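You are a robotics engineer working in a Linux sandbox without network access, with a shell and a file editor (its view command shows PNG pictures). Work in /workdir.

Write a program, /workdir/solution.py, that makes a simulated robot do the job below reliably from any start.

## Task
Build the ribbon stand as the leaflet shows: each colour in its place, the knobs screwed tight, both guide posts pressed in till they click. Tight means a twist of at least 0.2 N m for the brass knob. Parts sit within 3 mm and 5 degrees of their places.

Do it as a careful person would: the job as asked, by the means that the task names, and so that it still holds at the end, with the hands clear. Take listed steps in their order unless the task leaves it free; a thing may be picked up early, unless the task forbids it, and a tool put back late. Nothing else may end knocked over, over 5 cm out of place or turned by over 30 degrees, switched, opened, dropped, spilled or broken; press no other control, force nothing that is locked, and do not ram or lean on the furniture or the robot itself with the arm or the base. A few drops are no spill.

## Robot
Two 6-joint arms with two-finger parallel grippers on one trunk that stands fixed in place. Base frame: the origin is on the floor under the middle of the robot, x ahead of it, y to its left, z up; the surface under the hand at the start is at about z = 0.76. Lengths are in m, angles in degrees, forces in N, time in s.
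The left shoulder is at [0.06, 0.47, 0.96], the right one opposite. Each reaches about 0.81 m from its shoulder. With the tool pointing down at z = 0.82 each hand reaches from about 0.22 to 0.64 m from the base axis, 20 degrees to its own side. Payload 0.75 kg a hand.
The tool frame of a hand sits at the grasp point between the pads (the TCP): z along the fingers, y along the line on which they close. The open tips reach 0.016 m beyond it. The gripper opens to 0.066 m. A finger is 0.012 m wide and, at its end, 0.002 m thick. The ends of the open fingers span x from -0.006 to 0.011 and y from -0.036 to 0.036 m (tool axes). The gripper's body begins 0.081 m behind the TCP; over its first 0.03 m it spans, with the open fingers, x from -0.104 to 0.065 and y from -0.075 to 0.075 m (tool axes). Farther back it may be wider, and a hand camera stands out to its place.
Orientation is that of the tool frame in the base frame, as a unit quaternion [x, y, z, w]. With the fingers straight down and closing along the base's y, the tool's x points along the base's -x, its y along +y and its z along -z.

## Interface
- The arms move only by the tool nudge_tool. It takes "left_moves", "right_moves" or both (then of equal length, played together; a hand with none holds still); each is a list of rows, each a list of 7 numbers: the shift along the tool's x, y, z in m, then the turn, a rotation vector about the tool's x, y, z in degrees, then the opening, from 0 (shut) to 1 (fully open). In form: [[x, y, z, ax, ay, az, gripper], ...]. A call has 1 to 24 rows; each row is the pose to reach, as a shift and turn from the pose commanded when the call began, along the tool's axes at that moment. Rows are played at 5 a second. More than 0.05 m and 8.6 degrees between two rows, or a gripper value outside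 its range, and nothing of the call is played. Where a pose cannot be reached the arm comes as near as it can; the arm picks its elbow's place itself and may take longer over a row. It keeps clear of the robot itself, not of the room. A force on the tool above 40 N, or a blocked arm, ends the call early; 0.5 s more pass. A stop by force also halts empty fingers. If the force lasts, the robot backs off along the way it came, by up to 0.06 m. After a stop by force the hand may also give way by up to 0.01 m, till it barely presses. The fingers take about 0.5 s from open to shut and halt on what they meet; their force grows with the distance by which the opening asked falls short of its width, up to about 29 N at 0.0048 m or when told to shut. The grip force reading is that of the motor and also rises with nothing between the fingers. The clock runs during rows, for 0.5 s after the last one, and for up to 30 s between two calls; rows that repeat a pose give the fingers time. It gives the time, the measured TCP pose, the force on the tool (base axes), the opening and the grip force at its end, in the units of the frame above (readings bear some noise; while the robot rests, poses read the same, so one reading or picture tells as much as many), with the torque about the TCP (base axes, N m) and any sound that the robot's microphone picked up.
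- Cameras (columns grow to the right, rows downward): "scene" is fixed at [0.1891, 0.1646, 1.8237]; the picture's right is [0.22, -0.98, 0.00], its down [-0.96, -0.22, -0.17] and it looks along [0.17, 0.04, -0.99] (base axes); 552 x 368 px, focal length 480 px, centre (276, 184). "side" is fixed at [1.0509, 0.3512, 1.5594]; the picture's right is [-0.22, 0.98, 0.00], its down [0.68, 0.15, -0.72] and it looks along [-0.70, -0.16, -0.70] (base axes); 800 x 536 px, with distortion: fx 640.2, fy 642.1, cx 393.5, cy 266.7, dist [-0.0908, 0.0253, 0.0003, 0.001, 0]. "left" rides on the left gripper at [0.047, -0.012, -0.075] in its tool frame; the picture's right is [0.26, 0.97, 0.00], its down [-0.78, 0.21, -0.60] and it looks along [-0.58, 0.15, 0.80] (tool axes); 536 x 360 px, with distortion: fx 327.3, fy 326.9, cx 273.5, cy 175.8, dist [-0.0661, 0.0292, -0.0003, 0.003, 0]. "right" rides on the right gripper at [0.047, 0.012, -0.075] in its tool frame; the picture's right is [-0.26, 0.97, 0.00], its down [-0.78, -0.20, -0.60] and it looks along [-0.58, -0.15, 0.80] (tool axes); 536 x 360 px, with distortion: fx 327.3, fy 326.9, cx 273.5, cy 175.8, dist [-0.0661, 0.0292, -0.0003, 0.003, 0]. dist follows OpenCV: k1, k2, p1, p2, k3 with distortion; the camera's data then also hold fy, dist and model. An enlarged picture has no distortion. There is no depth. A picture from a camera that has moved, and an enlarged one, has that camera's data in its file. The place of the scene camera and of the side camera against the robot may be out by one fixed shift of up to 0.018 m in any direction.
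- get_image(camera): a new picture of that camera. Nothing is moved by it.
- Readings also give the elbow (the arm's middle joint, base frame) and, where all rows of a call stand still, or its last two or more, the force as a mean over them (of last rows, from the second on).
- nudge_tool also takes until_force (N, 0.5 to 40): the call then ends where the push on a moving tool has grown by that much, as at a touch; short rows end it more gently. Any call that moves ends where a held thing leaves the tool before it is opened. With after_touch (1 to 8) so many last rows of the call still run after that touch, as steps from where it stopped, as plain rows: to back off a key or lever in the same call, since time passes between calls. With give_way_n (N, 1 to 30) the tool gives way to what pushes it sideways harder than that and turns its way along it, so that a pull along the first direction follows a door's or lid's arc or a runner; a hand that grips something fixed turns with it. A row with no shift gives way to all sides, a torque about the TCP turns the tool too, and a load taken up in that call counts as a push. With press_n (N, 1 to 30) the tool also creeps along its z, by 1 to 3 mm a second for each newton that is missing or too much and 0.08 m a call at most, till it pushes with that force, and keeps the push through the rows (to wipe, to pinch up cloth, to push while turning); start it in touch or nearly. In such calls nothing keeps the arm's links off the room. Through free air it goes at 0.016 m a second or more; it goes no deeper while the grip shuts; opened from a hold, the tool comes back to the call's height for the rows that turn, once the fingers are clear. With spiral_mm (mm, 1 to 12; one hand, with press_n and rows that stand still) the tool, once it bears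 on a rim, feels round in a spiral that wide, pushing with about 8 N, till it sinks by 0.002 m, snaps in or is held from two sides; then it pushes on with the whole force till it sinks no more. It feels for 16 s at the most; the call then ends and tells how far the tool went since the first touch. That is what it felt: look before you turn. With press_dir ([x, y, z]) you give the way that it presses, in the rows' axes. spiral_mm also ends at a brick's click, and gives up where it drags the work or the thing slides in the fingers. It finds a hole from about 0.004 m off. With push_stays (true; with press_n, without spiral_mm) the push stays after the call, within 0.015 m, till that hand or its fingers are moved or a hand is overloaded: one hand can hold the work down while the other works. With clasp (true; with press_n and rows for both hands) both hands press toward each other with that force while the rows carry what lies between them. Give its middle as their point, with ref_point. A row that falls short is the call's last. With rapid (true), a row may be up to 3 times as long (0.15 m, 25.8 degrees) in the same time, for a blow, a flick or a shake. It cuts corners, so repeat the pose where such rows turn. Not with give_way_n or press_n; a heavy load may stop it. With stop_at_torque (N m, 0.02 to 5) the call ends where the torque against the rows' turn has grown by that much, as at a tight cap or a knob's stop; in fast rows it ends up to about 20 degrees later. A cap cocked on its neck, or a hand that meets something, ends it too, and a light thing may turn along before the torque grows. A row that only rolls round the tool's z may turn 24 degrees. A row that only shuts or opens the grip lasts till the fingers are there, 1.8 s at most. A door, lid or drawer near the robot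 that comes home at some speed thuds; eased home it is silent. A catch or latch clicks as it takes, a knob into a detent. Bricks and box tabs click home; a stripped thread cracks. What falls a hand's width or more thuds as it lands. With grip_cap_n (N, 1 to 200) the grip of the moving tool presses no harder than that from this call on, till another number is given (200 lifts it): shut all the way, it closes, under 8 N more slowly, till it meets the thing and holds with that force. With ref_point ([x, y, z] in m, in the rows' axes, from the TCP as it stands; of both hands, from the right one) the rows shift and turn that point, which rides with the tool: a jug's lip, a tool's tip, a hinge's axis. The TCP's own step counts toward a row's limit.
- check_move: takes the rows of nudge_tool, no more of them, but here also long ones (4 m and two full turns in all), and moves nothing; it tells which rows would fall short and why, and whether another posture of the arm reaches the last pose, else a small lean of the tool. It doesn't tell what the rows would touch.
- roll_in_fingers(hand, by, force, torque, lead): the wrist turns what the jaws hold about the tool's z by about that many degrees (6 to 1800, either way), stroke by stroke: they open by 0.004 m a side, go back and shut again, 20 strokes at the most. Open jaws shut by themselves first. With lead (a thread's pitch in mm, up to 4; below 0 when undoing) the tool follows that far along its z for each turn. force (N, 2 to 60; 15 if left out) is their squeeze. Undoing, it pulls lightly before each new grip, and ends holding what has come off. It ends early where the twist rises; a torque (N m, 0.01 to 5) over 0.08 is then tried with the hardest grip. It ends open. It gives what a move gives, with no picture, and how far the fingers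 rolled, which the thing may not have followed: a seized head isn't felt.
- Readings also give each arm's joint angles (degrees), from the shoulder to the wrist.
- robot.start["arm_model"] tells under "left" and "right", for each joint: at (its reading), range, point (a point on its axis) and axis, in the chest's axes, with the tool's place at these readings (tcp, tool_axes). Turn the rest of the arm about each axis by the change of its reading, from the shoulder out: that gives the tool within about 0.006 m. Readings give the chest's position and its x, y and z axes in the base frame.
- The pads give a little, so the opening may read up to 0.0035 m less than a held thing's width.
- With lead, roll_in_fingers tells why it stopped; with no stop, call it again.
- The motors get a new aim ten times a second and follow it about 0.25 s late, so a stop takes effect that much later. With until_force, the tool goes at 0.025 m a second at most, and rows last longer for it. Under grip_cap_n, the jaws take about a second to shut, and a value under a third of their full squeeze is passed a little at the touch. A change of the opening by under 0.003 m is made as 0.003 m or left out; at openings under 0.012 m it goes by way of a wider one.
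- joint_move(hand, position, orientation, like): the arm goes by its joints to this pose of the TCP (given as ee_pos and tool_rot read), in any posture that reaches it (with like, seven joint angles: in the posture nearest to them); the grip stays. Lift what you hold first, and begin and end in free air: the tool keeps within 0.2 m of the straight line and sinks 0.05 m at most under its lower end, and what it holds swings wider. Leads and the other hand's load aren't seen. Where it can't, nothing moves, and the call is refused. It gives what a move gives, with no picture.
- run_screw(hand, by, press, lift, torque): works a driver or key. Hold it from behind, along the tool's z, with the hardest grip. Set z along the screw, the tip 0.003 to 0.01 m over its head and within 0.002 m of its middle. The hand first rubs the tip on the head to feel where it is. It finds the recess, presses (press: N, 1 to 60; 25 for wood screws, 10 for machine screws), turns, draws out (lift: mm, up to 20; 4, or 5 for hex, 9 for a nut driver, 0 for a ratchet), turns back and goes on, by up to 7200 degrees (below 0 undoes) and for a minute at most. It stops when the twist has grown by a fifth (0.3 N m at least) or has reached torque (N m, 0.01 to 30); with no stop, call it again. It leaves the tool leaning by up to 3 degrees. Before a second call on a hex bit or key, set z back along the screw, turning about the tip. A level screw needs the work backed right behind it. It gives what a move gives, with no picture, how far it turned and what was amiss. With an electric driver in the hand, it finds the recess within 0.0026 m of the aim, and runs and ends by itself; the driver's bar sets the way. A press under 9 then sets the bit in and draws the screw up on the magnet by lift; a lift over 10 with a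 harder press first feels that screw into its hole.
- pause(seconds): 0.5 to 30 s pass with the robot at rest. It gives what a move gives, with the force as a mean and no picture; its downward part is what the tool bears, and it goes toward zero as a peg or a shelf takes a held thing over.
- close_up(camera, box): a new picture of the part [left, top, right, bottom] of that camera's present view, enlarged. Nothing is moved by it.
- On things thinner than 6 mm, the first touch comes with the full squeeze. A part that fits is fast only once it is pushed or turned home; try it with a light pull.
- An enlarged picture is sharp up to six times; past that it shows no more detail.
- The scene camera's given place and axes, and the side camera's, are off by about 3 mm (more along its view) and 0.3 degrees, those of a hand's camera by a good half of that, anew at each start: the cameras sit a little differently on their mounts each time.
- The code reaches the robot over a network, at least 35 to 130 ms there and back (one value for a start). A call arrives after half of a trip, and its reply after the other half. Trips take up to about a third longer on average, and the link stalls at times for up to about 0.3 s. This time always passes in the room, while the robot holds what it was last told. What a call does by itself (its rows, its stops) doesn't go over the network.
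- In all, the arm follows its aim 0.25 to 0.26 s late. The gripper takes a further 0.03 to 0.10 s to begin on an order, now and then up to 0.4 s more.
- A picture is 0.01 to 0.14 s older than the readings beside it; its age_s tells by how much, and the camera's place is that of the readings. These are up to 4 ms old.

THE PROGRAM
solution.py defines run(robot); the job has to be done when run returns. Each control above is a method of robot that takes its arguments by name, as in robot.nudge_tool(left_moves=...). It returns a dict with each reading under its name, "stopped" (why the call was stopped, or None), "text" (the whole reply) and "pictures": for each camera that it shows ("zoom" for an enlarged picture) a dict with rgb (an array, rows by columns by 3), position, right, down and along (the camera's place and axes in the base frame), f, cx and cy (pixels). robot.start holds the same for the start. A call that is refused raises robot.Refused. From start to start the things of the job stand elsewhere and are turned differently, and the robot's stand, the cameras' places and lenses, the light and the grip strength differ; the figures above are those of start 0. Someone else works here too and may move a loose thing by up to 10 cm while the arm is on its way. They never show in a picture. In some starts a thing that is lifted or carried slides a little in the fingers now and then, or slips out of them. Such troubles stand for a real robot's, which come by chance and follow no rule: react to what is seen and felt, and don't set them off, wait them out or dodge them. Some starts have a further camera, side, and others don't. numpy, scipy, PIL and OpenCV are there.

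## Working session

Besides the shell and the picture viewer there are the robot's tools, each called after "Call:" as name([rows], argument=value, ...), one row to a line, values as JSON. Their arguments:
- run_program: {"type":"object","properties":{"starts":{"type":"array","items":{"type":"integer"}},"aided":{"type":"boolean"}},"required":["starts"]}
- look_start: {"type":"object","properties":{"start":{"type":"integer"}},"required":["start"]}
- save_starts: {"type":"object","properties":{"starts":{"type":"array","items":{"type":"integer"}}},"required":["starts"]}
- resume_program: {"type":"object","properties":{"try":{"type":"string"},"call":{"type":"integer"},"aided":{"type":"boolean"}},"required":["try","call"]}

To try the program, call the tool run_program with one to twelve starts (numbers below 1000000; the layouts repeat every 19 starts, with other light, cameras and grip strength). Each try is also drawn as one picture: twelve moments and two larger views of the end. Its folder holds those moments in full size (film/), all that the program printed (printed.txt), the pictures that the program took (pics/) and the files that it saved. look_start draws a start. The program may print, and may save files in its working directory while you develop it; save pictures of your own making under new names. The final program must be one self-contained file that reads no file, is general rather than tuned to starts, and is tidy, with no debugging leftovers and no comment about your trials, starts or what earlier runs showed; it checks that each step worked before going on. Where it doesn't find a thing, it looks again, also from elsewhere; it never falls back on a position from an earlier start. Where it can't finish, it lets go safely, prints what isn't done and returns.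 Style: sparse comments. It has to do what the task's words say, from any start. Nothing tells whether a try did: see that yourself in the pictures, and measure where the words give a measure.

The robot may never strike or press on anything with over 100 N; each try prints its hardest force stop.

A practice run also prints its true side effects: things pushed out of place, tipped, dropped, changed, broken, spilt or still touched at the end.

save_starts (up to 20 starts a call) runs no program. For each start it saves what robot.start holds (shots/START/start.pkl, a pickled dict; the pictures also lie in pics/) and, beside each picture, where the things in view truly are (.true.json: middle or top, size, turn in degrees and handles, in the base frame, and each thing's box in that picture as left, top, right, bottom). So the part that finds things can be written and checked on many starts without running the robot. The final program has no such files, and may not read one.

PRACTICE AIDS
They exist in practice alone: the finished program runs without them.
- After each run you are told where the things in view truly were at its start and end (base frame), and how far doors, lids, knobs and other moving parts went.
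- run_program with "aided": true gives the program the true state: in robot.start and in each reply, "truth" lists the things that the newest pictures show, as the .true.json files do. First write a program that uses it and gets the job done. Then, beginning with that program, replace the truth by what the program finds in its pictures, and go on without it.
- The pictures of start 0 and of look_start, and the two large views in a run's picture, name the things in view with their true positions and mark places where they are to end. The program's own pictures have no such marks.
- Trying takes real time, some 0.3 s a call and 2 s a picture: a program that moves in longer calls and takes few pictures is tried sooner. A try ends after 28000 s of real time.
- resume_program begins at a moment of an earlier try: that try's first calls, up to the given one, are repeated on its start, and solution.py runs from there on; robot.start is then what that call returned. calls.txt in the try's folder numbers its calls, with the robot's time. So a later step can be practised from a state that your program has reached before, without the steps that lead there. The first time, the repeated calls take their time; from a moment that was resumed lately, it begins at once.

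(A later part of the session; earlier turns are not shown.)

```bash
cd /workdir && cat src/f_job.py | head -520
```

```text
# ---------------------------------------------------------------- the job

# Poses (x, y, z, yaw, lean, way of the lean) from which each hand's camera sees the table for the calibration.
VIEWS = {
    "right": [(0.30, -0.25, 0.96, 40, 0, 0), (0.44, -0.22, 0.94, 120, 0, 0), (0.38, -0.10, 0.93, 80, 0, 0),
              (0.47, -0.06, 0.94, 170, 18, 45), (0.32, -0.02, 0.95, 0, 0, 0), (0.42, 0.04, 0.94, -80, 18, 55),
              (0.45, -0.08, 0.95, -110, 0, 0), (0.36, -0.16, 0.97, 60, 20, 0), (0.30, -0.05, 0.94, -30, 15, 120)],
    "left": [(0.36, 0.70, 0.95, -90, 0, 0), (0.44, 0.62, 0.94, -130, 15, 20), (0.30, 0.55, 0.97, 10, 0, 0),
             (0.40, 0.42, 0.94, 95, 0, 0), (0.46, 0.40, 0.95, -80, 20, -90), (0.34, 0.30, 0.99, 20, 0, 0),
             (0.47, 0.30, 0.94, 130, 0, 0), (0.40, 0.20, 0.94, -100, 0, 0), (0.30, 0.16, 0.95, -20, 10, -50),
             (0.42, 0.06, 0.94, 70, 0, 0), (0.44, -0.02, 0.95, -140, 22, -50), (0.33, 0.02, 0.93, -50, 0, 0),
             (0.36, 0.50, 0.95, 60, 20, 120)]}
STUD_TOP, SPINDLE_TOP, BASE_TOP = 0.0973, 0.0806, 0.022
TIPS, PADS = np.array([0.003, 0, 0.016]), np.array([0, 0, 0.009])


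def seats(names, spots, height):
    return [Thing(name, KINDS[name][0], pose(None, np.array([x, y, height]) / 1000)) for name, (x, y) in zip(names, spots)]


# The leaflet's steps, as places in the base's frame.
STEPS = (seats(["spacer ring"] * 3, SPINDLES, 22)
         + seats(["red reel", "yellow reel", "green reel"], SPINDLES, 33)
         + seats(["white reel", "purple reel", "blue reel"], SPINDLES, 62)
         + seats(["top bar"], SPINDLES[1:], 80.6)
         + seats(["knob"] * 3, SPINDLES, 90.6)
         + seats(["guide post"] * 2, HOLES, 11))


class Job:
    def __init__(self, robot):
        self.robot = robot
        self.left, self.right = self.arms = Arm(robot, "left"), Arm(robot, "right")
        self.overhead = Overhead(robot)
        self.world = World(TABLE)
        self.reference = self.base_seen_from = None
        self.held, self.holds = dict.fromkeys(self.arms), {}
        self.parked, self.fallen, self.missed, self.failed = set(), set(), [], []

    # ------------------------------------------------------------ moving

    def lifted(self, arm, q):
        """The posture with the shoulder raised till the hand and its load pass over the stand."""
        points = hand_points(0.04)[::7]
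        if self.held[arm]:
            points = np.vstack([points, apply(self.held[arm].T, self.held[arm].shape.points)])
        for _ in range(60):
            if apply(arm.forward(q), points)[:, 2].min() > self.world.table + 0.135:
                break
            q = q + [0, -0.75, 0, 0, 0.75, 0]
        return q

    def travel(self, arm, T, alone=True):
        goal = arm.solve(T)
        if goal is None:
            raise Trouble("a pose is out of reach")
        if alone:
            self.park(self.left if arm is self.right else self.right)
        self.parked.discard(arm)
        over = [self.lifted(arm, q) for q in np.linspace(arm.q, goal, int(np.abs(goal - arm.q).max() / 8) + 2)]
        path = [*np.linspace(arm.q, over[0], 4)[1:], *over, *np.linspace(over[-1], goal, 4)[1:]]
        arm.follow([q for q, before in zip(path, [arm.q] + path) if np.abs(q - before).max() > 0.01] or [goal])

    def park(self, arm):
        if arm not in self.parked:
            self.travel(arm, pose(hand_rotation(arm.side * 90), [0.05, arm.side * 0.78, 1.12]), alone=False)
            self.parked.add(arm)

    def rise(self, arm, height):
        """Goes straight up by a height, or by as much of it as the arm reaches."""
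        for share in (1, 0.8, 0.6, 0.4, 0.2):
            if arm.line(raised(arm.T, share * height)):
                return arm.go(raised(arm.T, share * height), 0.01)

    # ------------------------------------------------------------ seeing

    def tour(self, spin=0, every=1):
        """Pictures of the table from both hands."""
        for arm in (self.right, self.left):
            for *place, yaw, lean, towards in VIEWS[arm.name][::every]:
                T = pose(hand_rotation(yaw + spin, lean, towards), place)
                if arm.solve(T) is not None:
                    self.travel(arm, T)
                    yield arm.look()

    def prepare(self):
        self.park(self.right)
        self.park(self.left)
        pictures = [self.overhead.survey()]
        for spin in (0, 40, -40):
            pictures += self.tour(spin)
            try:
                self.world.table = calibrate(self.arms, self.overhead, pictures)
                self.reference = pictures[0]
                return
            except Trouble as trouble:
                print("Taking more pictures, as", trouble)
        raise Trouble("the cameras could not be calibrated")

    def wanted(self, name):
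        return sum(seat.name == name for seat in STEPS if seat not in self.world.placed)

    def survey(self):
        """Finds all things anew with the overhead camera."""
        self.park(self.right)
        self.park(self.left)
        world, picture = self.world, self.overhead.survey()
        keep("survey", picture)  #dev
        finder = Finder(picture, self.reference, world.table)
        world.fixed[1:] = [finder.leaflet()]
        finder.explain(world.fixed[1])
        world.boards, world.loose = [], []
        for name in ("long board", "short board"):
            world.boards += [thing for _, thing in finder.find(name, world.boards, 1)[:1]]
        self.find_base(finder)
        for name in sorted(dict.fromkeys(seat.name for seat in STEPS), key=lambda name: name in self.fallen):
            if self.wanted(name):
                found = self.find_parts(finder, name, self.missed)[:self.wanted(name)]
                log("  found", name, [("%.2f" % merit, np.round(1000 * thing.middle).tolist(), "%.2f" % thing.axis[2]) for merit, thing in found])  #dev
                for _, thing in found:
                    world.loose.append(thing)
                    finder.explain(thing)

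    def find_base(self, finder):
        world, self.base_seen_from = self.world, None
        if world.base and self.refit(world.base, finder.picture, [3, 3, 1, 0.1, 0.1, 1.5], 0.5):
            return
        found = finder.find("base", world.boards, 1)
        if not found:
            raise Trouble("the base is not found")
        log("  found base", "%.2f" % found[0][0], 1000 * found[0][1].middle)  #dev
        before, world.base = world.base, found[0][1]
        if world.placed and world.base.T[:3, 0] @ before.T[:3, 0] < 0:
            world.base.T = world.base.T @ pose(turn(UP, 180))

    def find_parts(self, finder, name, missed=()):
        """Loose parts of a kind in a picture; one that may have fallen is also sought on the stand."""
        world, free = self.world, finder.free
        fallen = name in self.fallen
        for part in world.built:
            if not fallen or KINDS[part.name][1] == KINDS[name][1]:
                finder.explain(part)
        found = finder.find(name, world.boards + world.built + world.loose, self.wanted(name) + len(missed), fallen)
        finder.free = free
        return [(merit, thing) for merit, thing in found if merit > 0.15
                and all(np.linalg.norm(thing.middle - place) > 0.012 for place in missed)]

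    def spot(self, picture, name, around, reach):
        """The best match for a part near a place in a hand's picture, or None."""
        area = np.repeat(around[:2], 2) + np.array([-1, 1, -1, 1]) * reach
        finder = Finder(picture, self.reference, self.world.table, area)
        for thing in self.world.loose:
            finder.explain(thing)
        found = self.find_parts(finder, name)
        log("  spotted", name, [("%.2f" % merit, np.round(1000 * thing.middle).tolist(), "%.2f" % thing.axis[2]) for merit, thing in found])  #dev
        keep("spot " + name, picture)  #dev
        return next((thing for merit, thing in found if merit > (0.35 if thing.shape is POST else 0.45)), None)

    def search(self, name):
        """Looks for a part all over the table with the hands' cameras."""
        self.world.loose = [thing for thing in self.world.loose if thing.name != name]
        for picture in self.tour(60 * len(self.missed)):
            thing = self.spot(picture, name, picture.eye, 0.25)
            if thing:
                self.world.loose.append(thing)
                return
        raise Trouble("no %s is found" % name)

    def in_hand(self, arm):
        return [self.held[arm].at(arm.T @ self.held[arm].T)] if self.held[arm] else []

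    def refit(self, thing, picture, spread, least):
        """Moves a thing to where a picture shows it; False if it isn't there, None if its place is hidden."""
        others = self.world.things(thing) + self.in_hand(self.left) + self.in_hand(self.right)
        T, support = fit(thing, [picture], others, spread)
        note("fit " + thing.name, picture, thing, T, support, others)  #dev
        if support >= least:
            thing.T = T
        return None if np.isnan(support) else bool(support >= least)

    def see_base(self, picture, rough=False):
        spreads = [[1.2, 1.2, 0.8, 0.3, 0.3, 0.5], [4, 4, 3, 0.7, 0.7, 1.5]]
        if all(self.refit(self.world.base, picture, spread, 0.4) is False for spread in spreads[rough:]):
            raise Trouble("the base is not where it was")

    def holding(self, arm):
        return bool(self.held[arm]) and -0.009 < arm.width - WIDTHS[self.held[arm].shape] < 0.004

    def see_held(self, arm, picture, spread=(1.5, 0.3, 1.5, 0.7, 1.5, 1)):
        """Measures how a thing sits in the fingers, where it may have slid."""
        held, = self.in_hand(arm)
        if not self.holding(arm):
            raise Trouble("the %s is not in the fingers" % held.name)
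        spin = [0, 0, 0, 0, 0, 10 * (held.shape is KNOB)]
        T, support = fit(held, [picture], [], np.add(spread, spin), arm.T[:3, :3])
        slid, better = fit(held, [picture], [], np.add([4, 1, 4, 2, 12, 2], spin), arm.T[:3, :3])
        if better > np.nan_to_num(support) + 0.06:
            log("    slid", support, better)  #dev
            T, support = slid, better
        note("held " + held.name, picture, held, T, support, [], arm)  #dev
        if not support > 0.4:
            raise Trouble("the %s is not seen in the fingers" % held.name)
        self.held[arm].T = inverse(arm.T) @ T

    def see_seat(self, seat):
        """The part that the left hand's camera shows at a seat, in the base's frame, or None."""
        world, picture = self.world, self.left.look()
        world.placed.append(seat)
        try:
            self.see_base(picture, seat.shape is KNOB)
        finally:
            world.placed.pop()
        self.base_seen_from = self.left.T
        part = seat.at(world.base.T @ seat.T)
        seen = self.refit(part, picture, [0.8, 0.8, 2.5, 2, 2, {KNOB: 15, BAR: 0.5}.get(seat.shape, 1)], 0.45)
        part.T = inverse(world.base.T) @ part.T
        log("  seat", seen, 1000 * (part.middle - seat.middle), round(angle(part.axis, UP), 1))  #dev
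        return part if seen and np.linalg.norm((part.middle - seat.middle)[:2]) < 0.003 else None

    # ------------------------------------------------------------ picking up and setting down

    def view_pose(self, arm, tool):
        for rise in (0.06, 0.045, 0.03, 0.015, 0):
            T = raised(backed(tool, 0.07 - rise), rise) @ pose(None, [0.02, 0, 0])
            if arm.stretch(T) < 0.99:
                break
        return T

    def sight(self, arm, thing, tool):
        """Measures a thing and its neighbours from near by; False if it lies otherwise than planned for."""
        world, planned = self.world, thing.at(thing.T)
        arm.opening = Arm.FULL
        self.travel(arm, self.view_pose(arm, tool))
        picture = arm.look()
        seen = self.refit(thing, picture, [4, 4, 2.5, 5, 5, 12 if thing.shape is KNOB else 3], 0.45)
        if not seen or thing.name in self.fallen:
            world.loose.remove(thing)
            found = self.spot(picture, thing.name, planned.middle, 0.05 if seen else 0.13)
            if not (found or seen):
                self.missed.append(planned.middle)
                raise Trouble("the %s is not where it was seen" % thing.name)
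            thing.T = facing(found or thing, planned.axis)
            world.loose.append(thing)
        for other in world.loose:
            if other is not thing and np.linalg.norm(other.middle - thing.middle) < 0.07 + other.shape.radius:
                self.refit(other, picture, [3, 3, 2, 3, 3, 3], 0.6)
        return np.linalg.norm(thing.middle - planned.middle) < 0.015 and angle(thing.axis, planned.axis) < 15

    def pick(self, arm, thing, hold, tool):
        def aim():
            T = levelled(thing)
            spins = np.arange(0, 360, 180 if thing.shape is BAR else 1)
            return min((hold.tool(T, spin) for spin in spins), key=lambda option: gap(option, tool)[1])

        if not self.sight(arm, thing, tool):
            return False
        arm.go(backed(aim(), 0.028))
        if not self.refit(thing, arm.look(), [1.5, 1.5, 1.5, 2, 2, 5 if thing.shape is KNOB else 2], 0.4):
            raise Trouble("the %s is not where it was seen" % thing.name)
        tool, tips = aim(), np.array([0, 0, 0.012])
        arm.opening = opening_for(thing.shape)
        arm.go(backed(tool, 0.02))
        arm.settle(backed(tool, (apply(tool, tips) - apply(arm.T, tips))[2] / tool[2, 2]), tips, 0.0015)
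        self.failed.append((thing.middle, tool))
        if arm.land(tool, tips, tolerance=0.0009) > 0.005:
            raise Trouble("the fingers do not get down round the %s" % thing.name)
        arm.grip(0)
        log("  gripped", arm.width, arm.reply[arm.name + "_grip_force"], 1000 * apply(inverse(tool), arm.T[:3, 3]))  #dev
        self.world.loose.remove(thing)
        self.held[arm], self.holds[arm] = thing.at(inverse(arm.T) @ thing.T), hold
        self.held[arm].T[1, 3] -= self.held[arm].middle[1]
        arm.go(raised(arm.T, 0.02), 0.007)
        self.see_held(arm, arm.look(), (2, 1, 2, 1, 1.5, 2))
        self.failed.pop()
        return True

    def tool_over(self, arm, T, like):
        """The tool's pose that puts the held thing at T, turned about its axis much as in another pose."""
        back = inverse(self.held[arm].T)
        spins = np.arange(0, 360, 180 if self.held[arm].shape is BAR else 1)
        return min((T @ pose(turn(UP, spin)) @ back for spin in spins), key=lambda option: gap(option, like)[1])

    def release(self, arm, rise):
        thing, = self.in_hand(arm)
        arm.grip(opening_for(thing.shape))
        self.held[arm] = None
        self.rise(arm, rise)
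        return thing

    def set_down(self, arm, T, tool):
        self.travel(arm, raised(self.tool_over(arm, T, tool), 0.02))
        self.see_held(arm, arm.look())
        arm.land(self.tool_over(arm, T, tool), self.held[arm].middle, 0.001, tolerance=0.003, twist=5)
        thing = self.release(arm, 0.02)
        thing.T = facing(thing, T[:3, 2])
        self.world.loose.append(thing)
        self.refit(thing, arm.look(), [2, 2, 2, 3, 3, 5], 0.5)

    def put_away(self, arm):
        """Sets the held thing down at a free spot."""
        thing, world = self.held[arm], self.world
        turns = [turn(UP, yaw) @ turn([0, 1, 0], tilt) for tilt in (0, 90, 45) for yaw in range(0, 360, 45)]
        spots = sorted(world.free_spots(thing), key=lambda spot: -spot[1])[:12]
        for R, (spot, _) in itertools.product(turns, spots):
            there = thing.at(resting(thing.shape, R, spot))
            for cost, _, tool in world.options(arm, there, self.holds[arm])[:1]:
                if cost < 6:
                    self.travel(arm, raised(self.tool_over(arm, there.T, tool), 0.01))
                    arm.sink(thing.middle, there.middle[2])
                    return self.release(arm, 0.03)
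        raise Trouble("no place to set the %s down" % thing.name)

    # ------------------------------------------------------------ planning

    def takes(self, arm, thing, wanted):
        """The ways for an arm to take a thing, as cost, hold and tool's pose; those that failed count as worse."""
        found = []
        for hold in wanted:
            options = [(hold.cost + cost + 3 * sum(
                np.linalg.norm(place - thing.middle) < 0.02 and gap(tool, tried)[1] < 20 for place, tried in self.failed),
                hold, tool) for cost, _, tool in self.world.options(arm, thing, hold)]
            found += sorted(options, key=cheapest)[:1]
        return sorted(found, key=cheapest)

    def seat_options(self, seat, hold):
        world = self.world
        part = seat.at(world.base.T @ seat.T)
        rise = STUD_TOP + 0.007 - seat.T[2, 3] if seat.shape is not POST else 0.025
        options = world.options(self.left, part, hold, [rise])
        along = world.base.T[:3, 0]
        return sorted(((cost + 2 * (tool[:3, 1] @ along) ** 2
                        + (0.3 * gap(tool, self.base_seen_from)[1] / 90 if self.base_seen_from is not None else 0), tool)
                       for cost, _, tool in options), key=cheapest)

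    def seat_pose(self, seat):
        """A pose of the tool at a seat, for when no hold is chosen yet."""
        for hold in sorted(holds(seat.shape), key=lambda hold: hold.cost):
            for _, tool in self.seat_options(seat, hold)[:1]:
                return tool
        raise Trouble("the place of the %s is out of reach" % seat.name)

    def direct(self, thing, seat, limit):
        """The best way for the left hand to take a thing straight to its seat: cost, hold, both poses."""
        best = (limit, None, None, None)
        for hold in sorted(holds(thing.shape), key=lambda hold: hold.cost):
            if hold.cost < best[0] and (hold.pitch == 0 or thing.shape not in (KNOB, POST)):
                for cost, _, take in self.takes(self.left, thing, [hold]):
                    if cost < best[0]:
                        for extra, put in self.seat_options(seat, hold)[:1]:
                            best = min(best, (cost + extra, hold, take, put), key=cheapest)
        return best

    def relay(self, thing, taker, goals):
        """Moves a thing to where a hand takes it well. A goal is a tilt for it and the holds wanted then."""
        world, best = self.world, (np.inf,)
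        giver = self.left if taker is self.right else self.right
        takes = sorted(((cost, arm, hold, tool) for arm in self.arms
                        for cost, hold, tool in self.takes(arm, thing, holds(thing.shape))), key=cheapest)
        spots = sorted(world.free_spots(thing), key=lambda spot: max(
            np.linalg.norm((spot[0] - taker.shoulder)[:2]), 0.53) + 0.5 * max(
            np.linalg.norm((spot[0] - giver.shoulder)[:2]), 0.55) - spot[1])
        for R, wanted in goals:
            turns = [turn(UP, yaw) @ R for yaw in range(0, 360, 45 if R is LYING or thing.shape is BAR else 360)]
            for cost, arm, hold, tool in takes[:8]:
                for (rank, (spot, _)), turned in itertools.product(enumerate(spots[:8]), turns):
                    if cost + 0.1 * rank < best[0] - 0.3:
                        there = thing.at(resting(thing.shape, turned, spot))
                        for extra, _, put in world.options(arm, there, hold, but=[thing])[:1]:
                            again = min([next_hold.cost + option[0] for next_hold in wanted for option
                                         in world.options(taker, there, next_hold, but=[thing])], default=np.inf)
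                            if cost + 0.1 * rank + extra + again < best[0]:
                                best = (cost + 0.1 * rank + extra + again, arm, hold, tool, there.T, put)
            if len(best) > 1:
                _, arm, hold, tool, T, put = best
                log("  relay", arm.name, hold.pitch, round(best[0], 1), T[:3, 3] * 1000, T[:3, 2])  #dev
                if self.pick(arm, thing, hold, tool):
                    self.set_down(arm, T, put)
                return
        self.missed.append(thing.middle)
        raise Trouble("there is no way to take the %s" % thing.name)

    def meeting(self, hold):
        """Where the hands meet with a post that the right one has in this hold: the post's pose and both tools'."""
        best, cap = (np.inf,), holds(POST)[0]
        points = hand_points(0.03)
        body = points[points[:, 2] < -0.04]
        for towards, spin in itertools.product((75, 100, 125), range(0, 360, 15)):
            T = pose(turn(heading(towards + 90), 38), [0.34, 0, 0.9])
            right = hold.tool(T, spin)
            q = self.right.solve(right) if angle(right[:3, 2], -UP) < 72 else None
            if q is None or q[4] < 15:
                continue
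            tree = cKDTree(apply(right, points))
            for left in (cap.tool(T, spin) for spin in range(0, 360, 30)):
                p = self.left.solve(left)
                if p is not None:
                    room = tree.query(apply(left, np.vstack([body, body + [0.025, 0, -0.04]])))[0].min()
                    cost = (0.03 / room) ** 4 + sum((joints[5] / 165) ** 8 + (joints[3] / 60) ** 2 for joints in (p, q))
                    best = min(best, (cost, T, right, left), key=cheapest)
        return best

    def hand_over(self):
        """Passes the post that the right hand has by its shaft to the left one, cap first."""
        left, right = self.arms
        _, T, offer, take = self.meeting(self.holds[right])
        self.travel(right, self.tool_over(right, T, offer))
        self.see_held(right, right.look())
        post, = self.in_hand(right)
        left.opening = 0.04
        self.travel(left, take @ pose(None, [0.025, 0, -0.04]), alone=False)
        cap, tips = holds(POST)[0], np.array([0, 0, 0.012])
        for distance, spread in ((0.021, [3, 3, 3, 1.5, 1.5, 1.5]), (0.012, [1.5, 1.5, 1.5, 1, 1, 1])):
            picture = left.look()
            right.read(left.reply)
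            picture.other_hands = [(right.T, right.width)]
            T, support = fit(post, [picture], [], spread)
            note("offered post", picture, post, T, support, [])  #dev
            if not support > 0.4 or not self.holding(right):
                raise Trouble("the guide post is not seen in the right hand")
            post.T = T
            take = min((cap.tool(T, spin) for spin in range(360)), key=lambda option: gap(option, take)[1])
            left.opening = 0.032
            left.go(backed(take, distance), 0.01)
        left.land(take, tips, tolerance=0.0008)
        left.grip(0)
        log("  gripped", left.width, 1000 * apply(inverse(take), left.T[:3, 3]))  #dev
        if left.width < 0.0125:
            raise Trouble("the left hand missed the guide post's cap")
        self.held[left], self.holds[left] = post.at(inverse(left.T) @ post.T), cap
        right.grip(0.034)
        self.held[right] = None
        right.go(backed(right.T, 0.07))
        self.park(right)
        self.see_held(left, left.look(), (2, 1, 2, 2, 4, 1))

    def inspect_base(self, seat, put):
        """Measures the base with the empty hand, from much the posture that a part goes on in."""
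        seen = self.base_seen_from
        tool = self.view_pose(self.left, raised(put, max(SPINDLE_TOP - 0.03 - seat.T[2, 3], -0.02)
                                                if seat.shape is not POST else -0.04))
        if seen is None or gap(seen, tool)[1] > 12 or gap(seen, tool)[0] > 0.13:
            self.left.opening = Arm.FULL
            self.travel(self.left, tool)
            self.see_base(self.left.look(), rough=True)
            self.base_seen_from = self.left.T

    def fetch(self, seat):
        """Gets the part for a seat into the left hand; returns the tool's pose for seating it."""
        world, left, right = self.world, self.left, self.right
        if len(self.missed) >= 2 or not any(thing.name == seat.name for thing in world.loose):
            self.search(seat.name)
        for _ in range(6):
            thing = min((thing for thing in world.loose if thing.name == seat.name),
                        key=lambda thing: np.linalg.norm(thing.middle - left.shoulder))
            thing.T = facing(thing, unit(left.shoulder - thing.middle) + UP)
            cost, hold, take, put = self.direct(thing, seat, 6 if thing.middle[1] < 0.15 else 15)
            log("  plan", hold and hold.pitch, round(cost, 1))  #dev
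            if hold:
                self.inspect_base(seat, put)
                if self.pick(left, thing, hold, take):
                    return put
            elif seat.shape is POST:
                wanted = [hold for hold in holds(POST) if abs(hold.pitch) >= 90]
                takes = [take for take in self.takes(right, thing, wanted) if take[0] < 8]
                if not takes:
                    self.relay(thing, right, [(LYING, [hold for hold in wanted if hold.cost == 0])])
                    continue
                put = self.seat_pose(seat)
                self.inspect_base(seat, put)
                log("  handover", takes[0][1].pitch, round(takes[0][0], 1))  #dev
                if self.pick(right, thing, *takes[0][1:]):
                    self.hand_over()
                    return put
            else:
                slanted = [hold for hold in holds(seat.shape) if abs(hold.pitch) == 45]
                self.relay(thing, left, [(UPRIGHT, holds(seat.shape)[:1]), (LYING, slanted)])
        raise Trouble("the %s could not be taken" % seat.name)

    # ------------------------------------------------------------ building

    def enter(self, seat, put, mouth, depth, needed):
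        """Lines the held part up and lowers it past a mouth's height; tries again where it lands on the rim."""
        arm, world = self.left, self.world
        clear = BASE_TOP + 0.018 if seat.shape is POST else STUD_TOP + 0.011
        for attempt in range(4):
            if attempt:
                self.rise(arm, clear - mouth)
            else:
                self.travel(arm, self.over_seat(seat, put, clear))
            picture = arm.look()
            self.see_held(arm, picture)
            self.see_base(picture)
            aside = 0.0012 * heading(120 * attempt) * (attempt > 0)
            above = arm.land(shifted(self.over_seat(seat, put, mouth), aside), self.held[arm].T[:3, 3], depth,
                             twist=0.2 if seat.shape is BAR else 2)
            log("  entered %.1f" % (1000 * above), 1000 * apply(inverse(world.base.T @ seat.T), self.in_hand(arm)[0].T[:3, 3]))  #dev
            if above < -needed:
                return
        raise Trouble("the %s does not go in" % seat.name)

    def over_seat(self, seat, put, height):
        return self.tool_over(self.left, self.world.base.T @ raised(seat.T, height - seat.T[2, 3]), put)

    def thread(self, seat, put):
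        """Lowers the held ring, reel or bar over its spindle onto its seat."""
        arm, level = self.left, seat.T[2, 3]
        mouth = STUD_TOP if seat.shape is BAR else SPINDLE_TOP
        self.enter(seat, put, mouth, 0.006, 0.003)
        foot = self.held[arm].T[:3, 3]
        for height in np.linspace(mouth - 0.006, level + 0.004, int((mouth - level) / 0.025) + 2)[1:]:
            miss = arm.carry(foot, apply(self.over_seat(seat, put, height), foot))
            log("    lowered", 1000 * miss)  #dev
            if miss[2] > 0.008:
                break
        arm.sink(foot, apply(self.over_seat(seat, put, level), foot)[2])
        self.release(arm, max(STUD_TOP + 0.01 - level, 0.035))

    def regrip(self, seat):
```

```bash
cd /workdir && sed -n 520,700p src/f_job.py; cat work/devlog.py
```

```text
    def regrip(self, seat):
        """Shuts the fingers on the knob that sits on its stud."""
        arm = self.left
        place = apply(self.world.base.T @ seat.T, UP * 0.0135)
        if abs(apply(arm.T, PADS)[2] - place[2]) > 0.0035:
            arm.land(shifted(arm.T, place - apply(arm.T, PADS)), PADS, tolerance=0.002)
        shift = (place - apply(arm.T, PADS)) * [1, 1, 0]
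        log("    regrip", 1000 * (place - apply(arm.T, PADS)))  #dev
        arm.settle(shifted(arm.T, shift), PADS, 0.001)
        arm.grip(0)
        if abs(arm.width - WIDTHS[KNOB]) > 0.005:
            raise Trouble("the knob is not on its stud")

    def stroke(self):
        """Turns the knob as far as the wrist goes; tells whether it has come tight."""
        arm = self.left
        while arm.rolled < 160:
            idle = arm.twist
            if arm.roll(min(165 - arm.rolled, 140), 6, stop_at_torque=0.12):
                most = 0
                for _ in range(min(6, int((169 - arm.rolled) / 2))):
                    arm.roll(2)
                    most = max(most, arm.twist)
                    log("    tighten j6 %.1f lag %.2f twist %.2f idle %.2f w %.1f" % (arm.rolled, (arm.reading - arm.command)[5], arm.twist, idle, 1000 * arm.width))  #dev
                    if most > 0.34:
                        break
                return most > 0.27
        log("    stroke twist %.2f w %.1f" % (arm.twist, 1000 * arm.width))  #dev
        return False

    def screw(self, seat, put):
        """Turns the knob on its stud down tight, stroke by stroke."""
        arm = self.left
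        if not self.held[arm]:
            arm.opening = 0.04
            self.travel(arm, raised(put, 0.03))
            self.regrip(seat)
        self.held[arm] = None
        for _ in range(16):
            arm.relax()
            tight = self.stroke()
            arm.grip(0.04)
            if tight:
                self.rise(arm, 0.03)
                arm.synchronise()
                self.travel(arm, raised(put, 0.035))
                return
            arm.roll(-165 - arm.rolled)
            self.regrip(seat)
        raise Trouble("the knob does not come tight")

    def press(self, seat, post):
        """Presses on the cap of the post that stands in its hole, with the shut fingertips."""
        arm = self.left
        top = apply(self.world.base.T @ post.T, UP * POST.high[2])
        arm.grip(0.003)
        arm.land(shifted(arm.T, top - apply(arm.T, TIPS)), TIPS, 0.002, tolerance=0.001)
        arm.push(TIPS, 34)
        arm.opening = opening_for(POST)
        self.rise(arm, 0.02)

    def step(self, seat, again):
        """Brings one part into its seat, going on from what an earlier attempt has left there."""
        arm, part = self.left, None
        log("STEP", seat.name, again)  #dev
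        snapshot(self, "step", seat, again)  #dev
        if again:
            put = self.seat_pose(seat)
            self.inspect_base(seat, put)
            arm.opening = opening_for(seat.shape)
            self.travel(arm, raised(put, 0.035 if seat.shape is POST else max(STUD_TOP + 0.01 - seat.T[2, 3], 0.035)))
            part = self.see_seat(seat)
        if part is None:
            put = self.fetch(seat)
            snapshot(self, "fetched", seat, put)  #dev
        if seat.shape is KNOB:
            if part is None:
                self.enter(seat, put, STUD_TOP, 0.005, 0.0003)
            self.screw(seat, put)
            part = self.see_seat(seat)
        elif seat.shape is POST:
            if part is None:
                self.enter(seat, put, BASE_TOP, 0.0105, 0.005)
                self.release(arm, 0.03)
                part = self.see_seat(seat)
            arm.sounds = ""
            if part:
                self.press(seat, part)
                part = self.see_seat(seat)
            if part and not arm.clicked and part.T[2, 3] > seat.T[2, 3] + 0.0007:
                raise Trouble("the guide post has not clicked in")
        elif part is None:
            self.thread(seat, put)
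            part = self.see_seat(seat)
        if part is None or abs(part.middle[2] - seat.middle[2]) > 0.0035 or angle(part.axis, UP) > 5:
            raise Trouble("the %s is not in its place" % seat.name)
        self.world.placed.append(seat)
        self.missed, self.failed = [], []

    def let_go(self):
        """Sets down what the hands hold and takes them clear."""
        for arm in self.arms:
            arm.wait()
            if not self.holding(arm):
                self.held[arm] = None
                if arm not in self.parked:
                    arm.grip(arm.width + 0.012)
                    if arm.line(backed(arm.T, 0.03)):
                        arm.go(backed(arm.T, 0.03))
        for arm in sorted(self.arms, key=self.holding):
            if arm not in self.parked:
                foot = (self.in_hand(arm)[0].T if self.held[arm] else arm.T @ pose(None, TIPS))[2, 3]
                self.rise(arm, max(self.world.table + STUD_TOP + 0.015 - foot, 0.01))
            if self.held[arm]:
                self.put_away(arm)
            self.park(arm)

    def build(self):
        self.prepare()
        for seat in STEPS:
            for attempt in range(8):
                try:
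                    if attempt:
                        self.let_go()
                    if attempt or not self.world.base:
                        self.survey()
                    self.step(seat, attempt > 0)
                    break
                except (Trouble, self.robot.Refused) as trouble:
                    print("Trying again, as", trouble)
                    log("TROUBLE", trouble)  #dev
                    self.fallen.add(seat.name)
            else:
                raise Trouble("the %s could not be fitted" % seat.name)


def run(robot):
    robot = Counted(robot)  #dev
    job = Job(robot)
    try:
        job.build()
        print("The ribbon stand is built.")
    except (Trouble, robot.Refused) as trouble:
        print("Stopped, as %s. Not done: %s." % (trouble, ", ".join(
            seat.name for seat in STEPS if seat not in job.world.placed)))
    except Exception:  #dev
        log(traceback.format_exc()); print("CRASH")  #dev
    try:
        job.let_go()
    except (Trouble, robot.Refused) as trouble:
        print("The hands are not clear, as", trouble)
    finish()  #dev


import pickle, time, traceback, os, re, io
np.set_printoptions(precision=2, suppress=True, linewidth=170)
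LOG = open("log.txt", "w")
NOTES = []
DATA = []
def log(*a):
    print(*a, file=LOG, flush=True)
class Counted:
    def __init__(self, robot, count=0, start=None):
        self._r, self.count, self.start, self.Refused, self.time = robot, count, start or robot.start, robot.Refused, 0
    def __getattr__(self, name):
        f = getattr(self._r, name)
        def call(**k):
            self.count += 1
            reply = f(**k)
            self.time = reply.get("time_s", self.time)
            if name not in ("close_up", "get_image"):
                odd = [l for l in reply.get("text", "").split("\n") if l.strip() and not re.match(r"(left_|right_|time_s|chest |left joints|right joints)", l)]
                keys = {k: v for k, v in reply.items() if not re.match(r"(left_|right_|time_s|chest |text|pictures|stopped|truth|left joints|right joints)", k)}
                if odd or keys:
                    log("  HEARD", self.count, reply.get("time_s"), [l[:150] for l in odd], keys)
            return reply
        return call
VERBOSE = [False]
def heard(arm, reply):
    pass
LEARN = []
def learned(arm, j, side, travel):
    LEARN.append((arm.name, j, side, travel, arm.reading, arm.reading[j] - arm.command[j]))
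def played(arm):
    if arm.command is not None:
        DATA.append((arm.name, arm.robot.count, arm.robot.time, arm.reading, arm.command, arm.force, arm.reply[arm.name + "_ft_torque"], arm.T, arm.lag.copy()))
        if VERBOSE[0]: log("      ", arm.robot.count, "q", arm.reading, "lag", arm.reading - arm.command, "F", arm.force, np.round(1000 * arm.T[:3, 3], 1), "w %.1f" % (1000 * arm.width))
def note(what, picture, thing, T, support, others, arm=None):
    new = thing.at(T)
    R = arm.T[:3, :3] if arm else np.eye(3)
    d = (new.middle - thing.middle) @ R * 1000
    a = np.degrees(rotvec(T[:3, :3] @ thing.T[:3, :3].T)) @ R
    extra = ""
    if arm:
        G = inverse(arm.T) @ T
        extra = "G %s %s w %.1f" % (np.round(G[:3, 3] * 1000, 1), np.round(G[:3, 2], 3), arm.width * 1000)
    log("  #%d" % len(NOTES), what, "%.2f" % support, np.round(d, 1), np.round(a, 1), extra)
    NOTES.append(dict(what=what, jpg=cv2.imencode(".jpg", picture.rgb, [1, 93])[1], T=picture.T, f=picture.f, centre=picture.centre,
                      hands=([(picture.arm.forward(picture.joints + picture.arm.offset), picture.opening)] if picture.arm else []) + picture.other_hands, thing=(thing.name, thing.T, T), others=[(o.name, o.T) for o in others]))
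def keep(what, picture):
    log("  #%d" % len(NOTES), what)
    NOTES.append(dict(what=what, jpg=cv2.imencode(".jpg", picture.rgb, [1, 90])[1], T=picture.T, f=picture.f, centre=picture.centre, hands=[], thing=None, others=[]))
def finish():
    pickle.dump(NOTES, open("notes.pkl", "wb"))
    pickle.dump((DATA, LEARN), open("data.pkl", "wb"))
def named():
    G = globals()
    table = {n: v for n, v in G.items() if isinstance(v, Shape) or (isinstance(v, type) and n in ("Job", "Arm", "World", "Thing", "Hold", "Overhead", "Picture"))}
    table.update({"step%d" % k: s for k, s in enumerate(STEPS)})
    return table
def snapshot(job, label, *extra):
    table = {id(v): n for n, v in named().items()}
    table[id(job.robot)] = "robot"; table[id(job.reference)] = "reference"
    class P(pickle.Pickler):
        def persistent_id(self, o):
            return table.get(id(o))
        def reducer_override(self, o):
            if id(type(o)) in table:
                d = {k: v for k, v in o.__dict__.items() if k not in ("smooth", "finger_faces", "hidden")}
                if "reply" in d: d["reply"] = {k: v for k, v in d["reply"].items() if k != "pictures"}
                return object.__new__, (type(o),), d
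            return NotImplemented
    if not os.path.exists("ref.pkl"):
        r = job.reference
        pickle.dump(dict(start=job.robot.start, jpg=cv2.imencode(".jpg", r.rgb, [1, 97])[1], d={k: getattr(r, k) for k in ("given", "T", "f", "centre", "arm", "joints", "opening", "other_hands")}), open("ref.pkl", "wb"))
    b = io.BytesIO(); P(b).dump((job, extra))
    open("snap%d.pkl" % job.robot.count, "wb").write(b.getvalue())
    log("  SNAP", job.robot.count, label, job.robot.time)
def restore(robot, run, count):
    ref = pickle.load(open("/workdir/runs/%s/ref.pkl" % run, "rb"))
    r = Picture.__new__(Picture); r.__dict__.update(ref["d"]); r.rgb = cv2.imdecode(ref["jpg"], 1)
    table = named(); table.update(robot=Counted(robot, count, ref["start"]), reference=r)
    class U(pickle.Unpickler):
        def persistent_load(self, n):
            return table[n]
    return U(open("/workdir/runs/%s/snap%d.pkl" % (run, count), "rb")).load()
```

```bash
cd /workdir && cat src/d_find.py src/e_plan.py
```

```text
# ---------------------------------------------------------------- finding things

# Log colour against that of the boards: red over green, blue over green, brightness; and how far each may stray.
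MATERIALS = {
    "wood": ((0, 0, -0.1), (0.12, 0.16, 0.45)),
    "dark wood": ((0.1, 0.19, -0.45), (0.24, 0.16, 0.6)),
    "black": ((-0.17, 0.35, -0.95), (0.16, 0.16, 0.75)),
    "steel": ((-0.2, 0.36, 0), (0.14, 0.17, 0.85)),
    "paper": ((-0.15, 0.29, 0.3), (0.09, 0.11, 0.5)),
    "brass": ((0.1, -0.7, -0.1), (0.25, 0.38, 0.8)),
    "red": ((0.9, 0.36, -0.95), (0.35, 0.2, 0.6)),
    "yellow": ((0.05, -0.75, 0.05), (0.2, 0.35, 0.55)),
    "green": ((-0.9, -0.12, -0.35), (0.4, 0.25, 0.6)),
    "white": ((-0.18, 0.33, 0.6), (0.12, 0.14, 0.35)),
    "purple": ((0.18, 0.95, -0.55), (0.18, 0.28, 0.6)),
    "blue": ((-0.55, 0.88, -0.2), (0.28, 0.28, 0.6)),
}
RISER = 0.008
UPRIGHT, LYING, UPSIDE_DOWN = (turn([0, 1, 0], degrees) for degrees in (0, 90, 180))


def log_colour(rgb):
    red, green, blue = np.moveaxis(np.log(rgb + np.float32(4)), -1, 0)
    return np.stack([red - green, blue - green, green], -1)


def board_colour(picture):
    colours = log_colour(Plan(picture, TABLE, (0.3, 0.55, -0.25, 0.75), 0.003).rgb).reshape(-1, 3)
    middle = np.array([0.2, -0.38, 4.8])
    for width in ((0.25, 0.25, 1), (0.15, 0.15, 0.6), (0.1, 0.1, 0.5)):
        middle = np.median(colours[(np.abs(colours - middle) < width).all(1)], 0)
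    return middle


def floor_behind(picture, point, things, table):
    """The height at which the line of sight through a point meets a thing or the table."""
    levels = np.arange(table + 0.115, table, -0.0005)
    way = point - picture.eye
    inside = clearance(picture.eye + np.outer((levels - picture.eye[2]) / way[2], way), things) < 0
    return levels[inside.argmax()] if inside.any() else table


def attitudes(shape, fallen):
    """The ways in which a thing may rest."""
    if shape is POST:
        return [LYING]
    if not fallen:
        return [UPRIGHT]
    return [UPRIGHT] + {KNOB: [UPSIDE_DOWN, LYING, turn([0, 1, 0], 57)], BAR: [turn([1, 0, 0], 90)]}.get(shape, [LYING])


def resting(shape, R, point):
    """The pose of a shape with its middle above a point and its lowest part at that point's height."""
    return pose(R, point - R @ shape.middle - UP * ((shape.points - shape.middle) @ R[2]).min())


def grain(image, blur, faint):
    """The direction of an image's steps at each pixel, as the cosine and sine of twice its angle."""
    across, down = (np.atleast_3d(cv2.Scharr(image, cv2.CV_32F, k, 1 - k, scale=1 / 32)) for k in (1, 0))
    parts = np.stack([across ** 2 - down ** 2, 2 * across * down, across ** 2 + down ** 2], -1).sum(2)
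    parts = cv2.GaussianBlur(parts, (0, 0), blur)
    return parts[..., :2] / (parts[..., 2:] + faint ** 2)


class Finder:
    """Looks in one picture for patches with the colour and the outline of a thing."""
    STEP = 0.0015

    def __init__(self, picture, reference, table, area=WORK_AREA):
        self.picture, self.table, self.layers = picture, table, {}
        self.plan = Plan(picture, table + 0.015, area, self.STEP)
        self.free = self.plan.valid & (picture.sample(self.plan.pixels, picture.hidden) == 0)
        self.free &= (self.plan.points - picture.eye) @ picture.T[:3, 2] > 0.05
        self.colour = log_colour(self.plan.rgb * np.float32(picture.gain_against(reference))) - board_colour(reference)
        self.grain = grain(np.log(self.plan.rgb + np.float32(20)), 1.2, 0.07)

    def layer(self, material):
        if material not in self.layers:
            middle, width = MATERIALS[material]
            self.layers[material] = 1 / (1 + (((self.colour - middle) / width) ** 2).sum(-1) ** 3)
            if material == "steel":
                glint = cv2.GaussianBlur(cv2.Laplacian(np.float32(self.colour), -1) ** 2, (0, 0), 1.5).sum(-1)
                self.layers[material] *= glint / (glint + 0.08)
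        return np.float32(self.free * self.layers[material])

    def silhouette(self, thing):
        mask = np.zeros(self.free.shape, np.uint8)
        for hull in thing.shape.hulls:
            spots = self.picture.on_level(self.picture.project(apply(thing.T, hull)), self.plan.z)
            pixels = np.int32(16 * (spots[:, :2] - self.plan.origin) / self.STEP)
            cv2.fillConvexPoly(mask, cv2.convexHull(pixels), 1, shift=4)
        return mask

    def explain(self, thing):
        """Takes the pixels that show a known thing out of the search."""
        self.free = self.free & (cv2.dilate(self.silhouette(thing), np.ones((3, 3))) == 0)

    def cover(self, thing):
        """The share of a thing's silhouette that has its colour."""
        inside = self.silhouette(thing) > 0
        return float(self.layer(KINDS[thing.name][1])[inside].sum() / max(inside.sum(), 1))

    def leaflet(self):
        """The leaflet, by the white strip along its foot."""
        def outline(step):
            x, y = np.meshgrid(*[np.arange(-80, 81) * step] * 2)
            depth = np.where(x < -0.002, 0.002 - x / 4, -x)
            return np.float32(np.where(x > 0.02, 1, np.maximum(depth, np.abs(y) - 0.215)))

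        _, spot, degrees = next(self.patches("paper", outline, np.arange(-24, 25, 1.5), 1, 2))
        foot = self.picture.on_level(self.picture.project(spot), self.table) + [0.003, 0, 0]
        return Thing("leaflet", LEAFLET, pose(turn(UP, degrees) @ turn([0, 1, 0], 30), foot))

    def patches(self, material, outline, turns, count, coarse):
        """The best places and turns for an outline, given as a function from points to distances."""
        step = self.STEP * coarse
        layers = np.dstack([self.layer(material), self.grain * self.free[..., None]])
        layers = cv2.split(np.ascontiguousarray(cv2.blur(layers, (coarse, coarse))[::coarse, ::coarse]))
        distance = outline(step)
        best, best_turn = np.full(layers[0].shape, -1.0), np.zeros(layers[0].shape)
        for degrees in turns:
            matrix = cv2.getRotationMatrix2D([len(distance) // 2] * 2, -float(degrees), 1)
            turned = cv2.warpAffine(distance, matrix, distance.shape, borderMode=cv2.BORDER_REPLICATE)
            inside, rim, around = ((turned > low) & (turned <= high) for low, high in
                                   ((-1, -0.001), (-0.002, 0.002), (0.002, 0.008 + step)))
            kernels = np.dstack([inside / inside.sum() - 0.4 * around / around.sum(),
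                                 grain(turned, 0.5, 1e-5) * rim[..., None] / rim.sum()])
            score = sum(cv2.filter2D(layer, -1, kernel, borderType=cv2.BORDER_CONSTANT)
                        for layer, kernel in zip(layers, cv2.split(np.float32(kernels)))) / 2
            best, best_turn = np.maximum(best, score), np.where(score > best, degrees, best_turn)
        for _ in range(count):
            row, column = np.unravel_index(best.argmax(), best.shape)
            yield best[row, column], self.plan.place(np.array([column, row]) * coarse), best_turn[row, column]
            cv2.circle(best, (int(column), int(row)), int(0.024 * coarse / step), -1, -1)

    def guesses(self, name, R, known, count, fallen):
        shape, material = KINDS[name]
        large = shape.radius > 0.08
        half = np.ptp(shape.points @ R[2]) / 2

        def outline(step):
            span = np.arange(-int(shape.radius / step) - 8, int(shape.radius / step) + 9) * step
            points = np.stack(np.meshgrid(span, span, np.linspace(-0.9, 0.9, 5) * half), -1) @ R + shape.middle
            return np.float32(shape.distance(points).min(2))

        turns = range(0, 180, 4) if large else range(0, 180, 10) if abs(R[2, 2]) < 0.9 else [0]
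        floors = [] if shape is BASE else [thing for thing in known if fallen or thing.shape.radius > 0.08]
        for score, spot, degrees in self.patches(material, outline, turns, count, 2 if large else 1):
            if score > 0.2:
                floor = floor_behind(self.picture, spot, floors, self.table) + RISER * (shape is BAR and not fallen)
                height = shape.blocks[0, 3] if large else half
                spot = self.picture.on_level(self.picture.project(spot), floor + height) - UP * height
                for flip in (0, 180)[:1 + (len(turns) > 1)]:
                    yield resting(shape, turn(UP, degrees + flip) @ R, spot)

    def find(self, name, known, count, fallen=False):
        """Things of a kind with their merits, the most likely first."""
        shape, found = KINDS[name][0], []
        spare = {POST: 4, RING: 2}.get(shape, 1)
        poses = [T for R in attitudes(shape, fallen) for T in self.guesses(name, R, known, count + spare, fallen)]
        if shape is POST:
            poses += [board.T @ pose(None, [x / 1000, y / 1000, 0.009])
                      for board in known if board.shape is SHORT_BOARD for x, y in HOLDERS]
        spread = [3, 3, 2.5, 9, 9, 15 if shape is KNOB else 4]
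        if shape.radius > 0.08:
            spread = [3, 3, 4, 5, 5, 1.5] if fallen else [3, 3, 1, 0.1, 0.1, 1.5]
        for T in poses:
            thing = Thing(name, shape, T)
            thing.T, support = fit(thing, [self.picture], known, spread)
            found.append((np.nan_to_num(support) * self.cover(thing) ** 0.5, thing))
        chosen = []
        for merit, thing in sorted(found, key=lambda item: -item[0]):
            if all(np.linalg.norm(thing.middle - other.middle) > 0.016 for _, other in chosen):
                chosen.append((merit, thing))
        return chosen


KINDS = {"long board": (LONG_BOARD, "wood"), "short board": (SHORT_BOARD, "wood"),
         "base": (BASE, "dark wood"), "top bar": (BAR, "dark wood"),
         **{colour + " reel": (WIDE_REEL, colour) for colour in ("red", "yellow", "green")},
         **{colour + " reel": (NARROW_REEL, colour) for colour in ("white", "purple", "blue")},
         "spacer ring": (RING, "black"), "knob": (KNOB, "brass"), "guide post": (POST, "steel")}


# ---------------------------------------------------------------- planning holds

# A finger's sections (z, x from, x to, thickness) and the boxes of the hand's body, in the tool's frame, in mm.
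SECTIONS = np.array([(-81, -25, 25, 35), (-50, -28, 30, 30), (-34, -26, 21, 20), (6, -6, 12.5, 5), (16, -3, 11, 2.5)])
BODY = [((-25, 25), (-75, 75), (-112, -81)), ((-113, -25), (-22, 22), (-135, -95)),
        ((43, 65), (-24, 24), (-89, -67)), ((-30, 25), (-25, 25), (-230, -112))]
WIDTHS = {RING: 0.036, WIDE_REEL: 0.056, NARROW_REEL: 0.056, BAR: 0.024, KNOB: 0.028, POST: 0.016}


@functools.lru_cache(None)
def hand_points(opening):
    points = []
    for z in np.r_[16:-20:-4, -20:-82:-7.5]:
        low, high, thickness = (np.interp(z, SECTIONS[:, 0], SECTIONS[:, k]) for k in (1, 2, 3))
        points += itertools.product(np.linspace(low, high, 5), np.outer([-1, 1], 500 * opening + np.array(
            [0, thickness])).ravel(), [z])
    for box in BODY:
        points += itertools.product(*(np.linspace(a, b, int((b - a) / 14) + 2) for a, b in box))
    return np.array(points) / 1000


def opening_for(shape):
    return min(WIDTHS[shape] + 0.013, Arm.FULL)


class Hold:
    """A way to hold a thing: the tool's pitch against its axis, and where on that axis the pads lie."""

    def __init__(self, pitch, height, cost=0.0, pad=(3, 0, 9)):
        self.pitch, self.height, self.cost = pitch, height, cost
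        R = turn([0, 1, 0], pitch) @ hand_rotation(0)
        self.T = pose(R, (UP * height - R @ pad) / 1000)

    def tool(self, T, spin):
        return T @ pose(turn(UP, spin)) @ self.T


def holds(shape):
    def standing(pitches, tips, price, **options):
        return [Hold(pitch, tips + extra + 7 * np.cos(np.radians(pitch)) + 8 * abs(np.sin(np.radians(pitch))),
                     (pitch / price) ** 2 + extra / 2, **options) for pitch in pitches for extra in (0, 2.5)]

    if shape is POST:
        return [Hold(0, 53)] + [
            Hold(sense * (90 + lean), 24 if lean > -40 else 36, (lean / 20) ** 2, (3, 0, 9.5 + abs(lean) / 12))
            for sense in (1, -1) for lean in (0, -15, 15, -30, 30, -45)]
    if shape is KNOB:
        return standing([0], 4, 1, pad=(0, 0, 9)) + standing([15, -15, 30, -30], 3, 15) + [Hold(pitch, 15, 4) for pitch in (45, -45, 90, -90, 135, -135)]
    if shape is BAR:
        return standing([0, 10, -10, 20, -20], 0.5, 10)
    return standing([0, 10, -10, 20, -20, 30, -30, 45, -45], 4 if shape is WIDE_REEL else 1.5, 20)


def levelled(thing):
    """The pose of a thing, turned about its axis in the one way that planning counts spins from."""
    T = thing.T
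    if thing.shape in (BAR, KNOB) and thing.axis[2] > 0.7:
        return T
    across = unit(np.cross(UP, thing.axis) if abs(thing.axis[2]) < 0.995 else np.cross(thing.axis, [1, 0, 0]))
    return pose(np.array([np.cross(across, thing.axis), across, thing.axis]).T, T[:3, 3])


def facing(thing, way):
    """The pose of a thing, with its axis turned towards a way if both its ends are alike."""
    if thing.shape in (KNOB, POST) or thing.axis @ way >= 0:
        return thing.T
    return thing.T @ pose(turn([1, 0, 0], 180), 2 * thing.shape.middle)


def cheapest(option):
    return option[0]


def backed(T, distance):
    return T @ pose(None, [0, 0, -distance])


class World:
    """What is known of the things on the table."""

    def __init__(self, table):
        self.table = table
        self.boards, self.fixed, self.loose, self.placed = [], [Thing("platform", PLATFORM, np.eye(4))], [], []
        self.base = None

    @property
    def built(self):
        return [self.base] + [part.at(self.base.T @ part.T) for part in self.placed] if self.base else []

    def things(self, *but):
        return [thing for thing in self.boards + self.fixed + self.built + self.loose if thing not in but]

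    def room(self, T, opening, *but):
        """How far the hand in a pose stays from everything; its body counts as thicker than it is."""
        local = hand_points(round(opening, 3))
        points, margin = apply(T, local), np.interp(local[:, 2], [-0.07, 0], [0.007, 0])
        floor = np.minimum(clearance(points, self.boards), points[:, 2] - self.table) + 0.004
        return (np.minimum(clearance(points, self.things(*self.boards, *but)), floor) - margin).min()

    def options(self, arm, thing, hold, rises=(0.02,), spins=None, but=()):
        """The tool's poses for a hold on a thing that the arm reaches, with their costs, the best first."""
        T, found = levelled(thing), []
        for spin in spins or range(0, 360, 180 if thing.shape is BAR else 15):
            tool = hold.tool(T, spin)
            lean = angle(tool[:3, 2], -UP)
            way = [tool, backed(tool, 0.025), *(raised(tool, rise) for rise in rises)]
            stretch = max(arm.stretch(step) for step in way)
            if lean > 50 or abs(tool[2, 1]) > 0.42 or stretch > 0.99:
                continue
            q = arm.solve(tool)
            if q is None:
                continue
            room = min(self.room(step, opening_for(thing.shape), thing, *but) for step in way[:2])
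            if room > -0.0015:
                found.append(((lean / 40) ** 2 + (3 * tool[2, 1]) ** 2 + (max(0.006 - room, 0) / 0.003) ** 2
                              + (max(stretch - 0.96, 0) / 0.03) ** 2 + (abs(q[5]) / 165) ** 8 + (q[3] / 60) ** 2,
                              spin, tool))
        return sorted(found, key=cheapest)

    def free_spots(self, thing):
        """Places between the arms where a thing can be set down flat and clear of the others."""
        radius = np.hypot(*thing.shape.high[:2]) / 1.4 if thing.shape is not POST else 0.03
        rim = np.array([radius * heading(k) for k in range(0, 360, 30)] + [[0, 0, 0]])
        corners = np.vstack([apply(board.T, board.shape.points)[:, :2] for board in self.boards + [self.base]])
        outline = cv2.convexHull(np.float32(corners))
        for x, y in itertools.product(np.arange(0.26, 0.5, 0.015), np.arange(-0.15, 0.2, 0.015)):
            spot = np.array([x, y, self.table + 0.004])
            if cv2.pointPolygonTest(outline, (x, y), True) < radius - 0.02:
                continue
            inside = clearance(spot + rim * (1 + 0.008 / radius), self.boards) < 0
            if inside.any() != inside.all():
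                continue
            spot[2] = self.table + 0.008 * inside.all()
            room = clearance(spot + rim + UP * 0.008, self.things(thing, *self.boards), 0.04).min()
            if room > 0.012:
                yield spot, room
```

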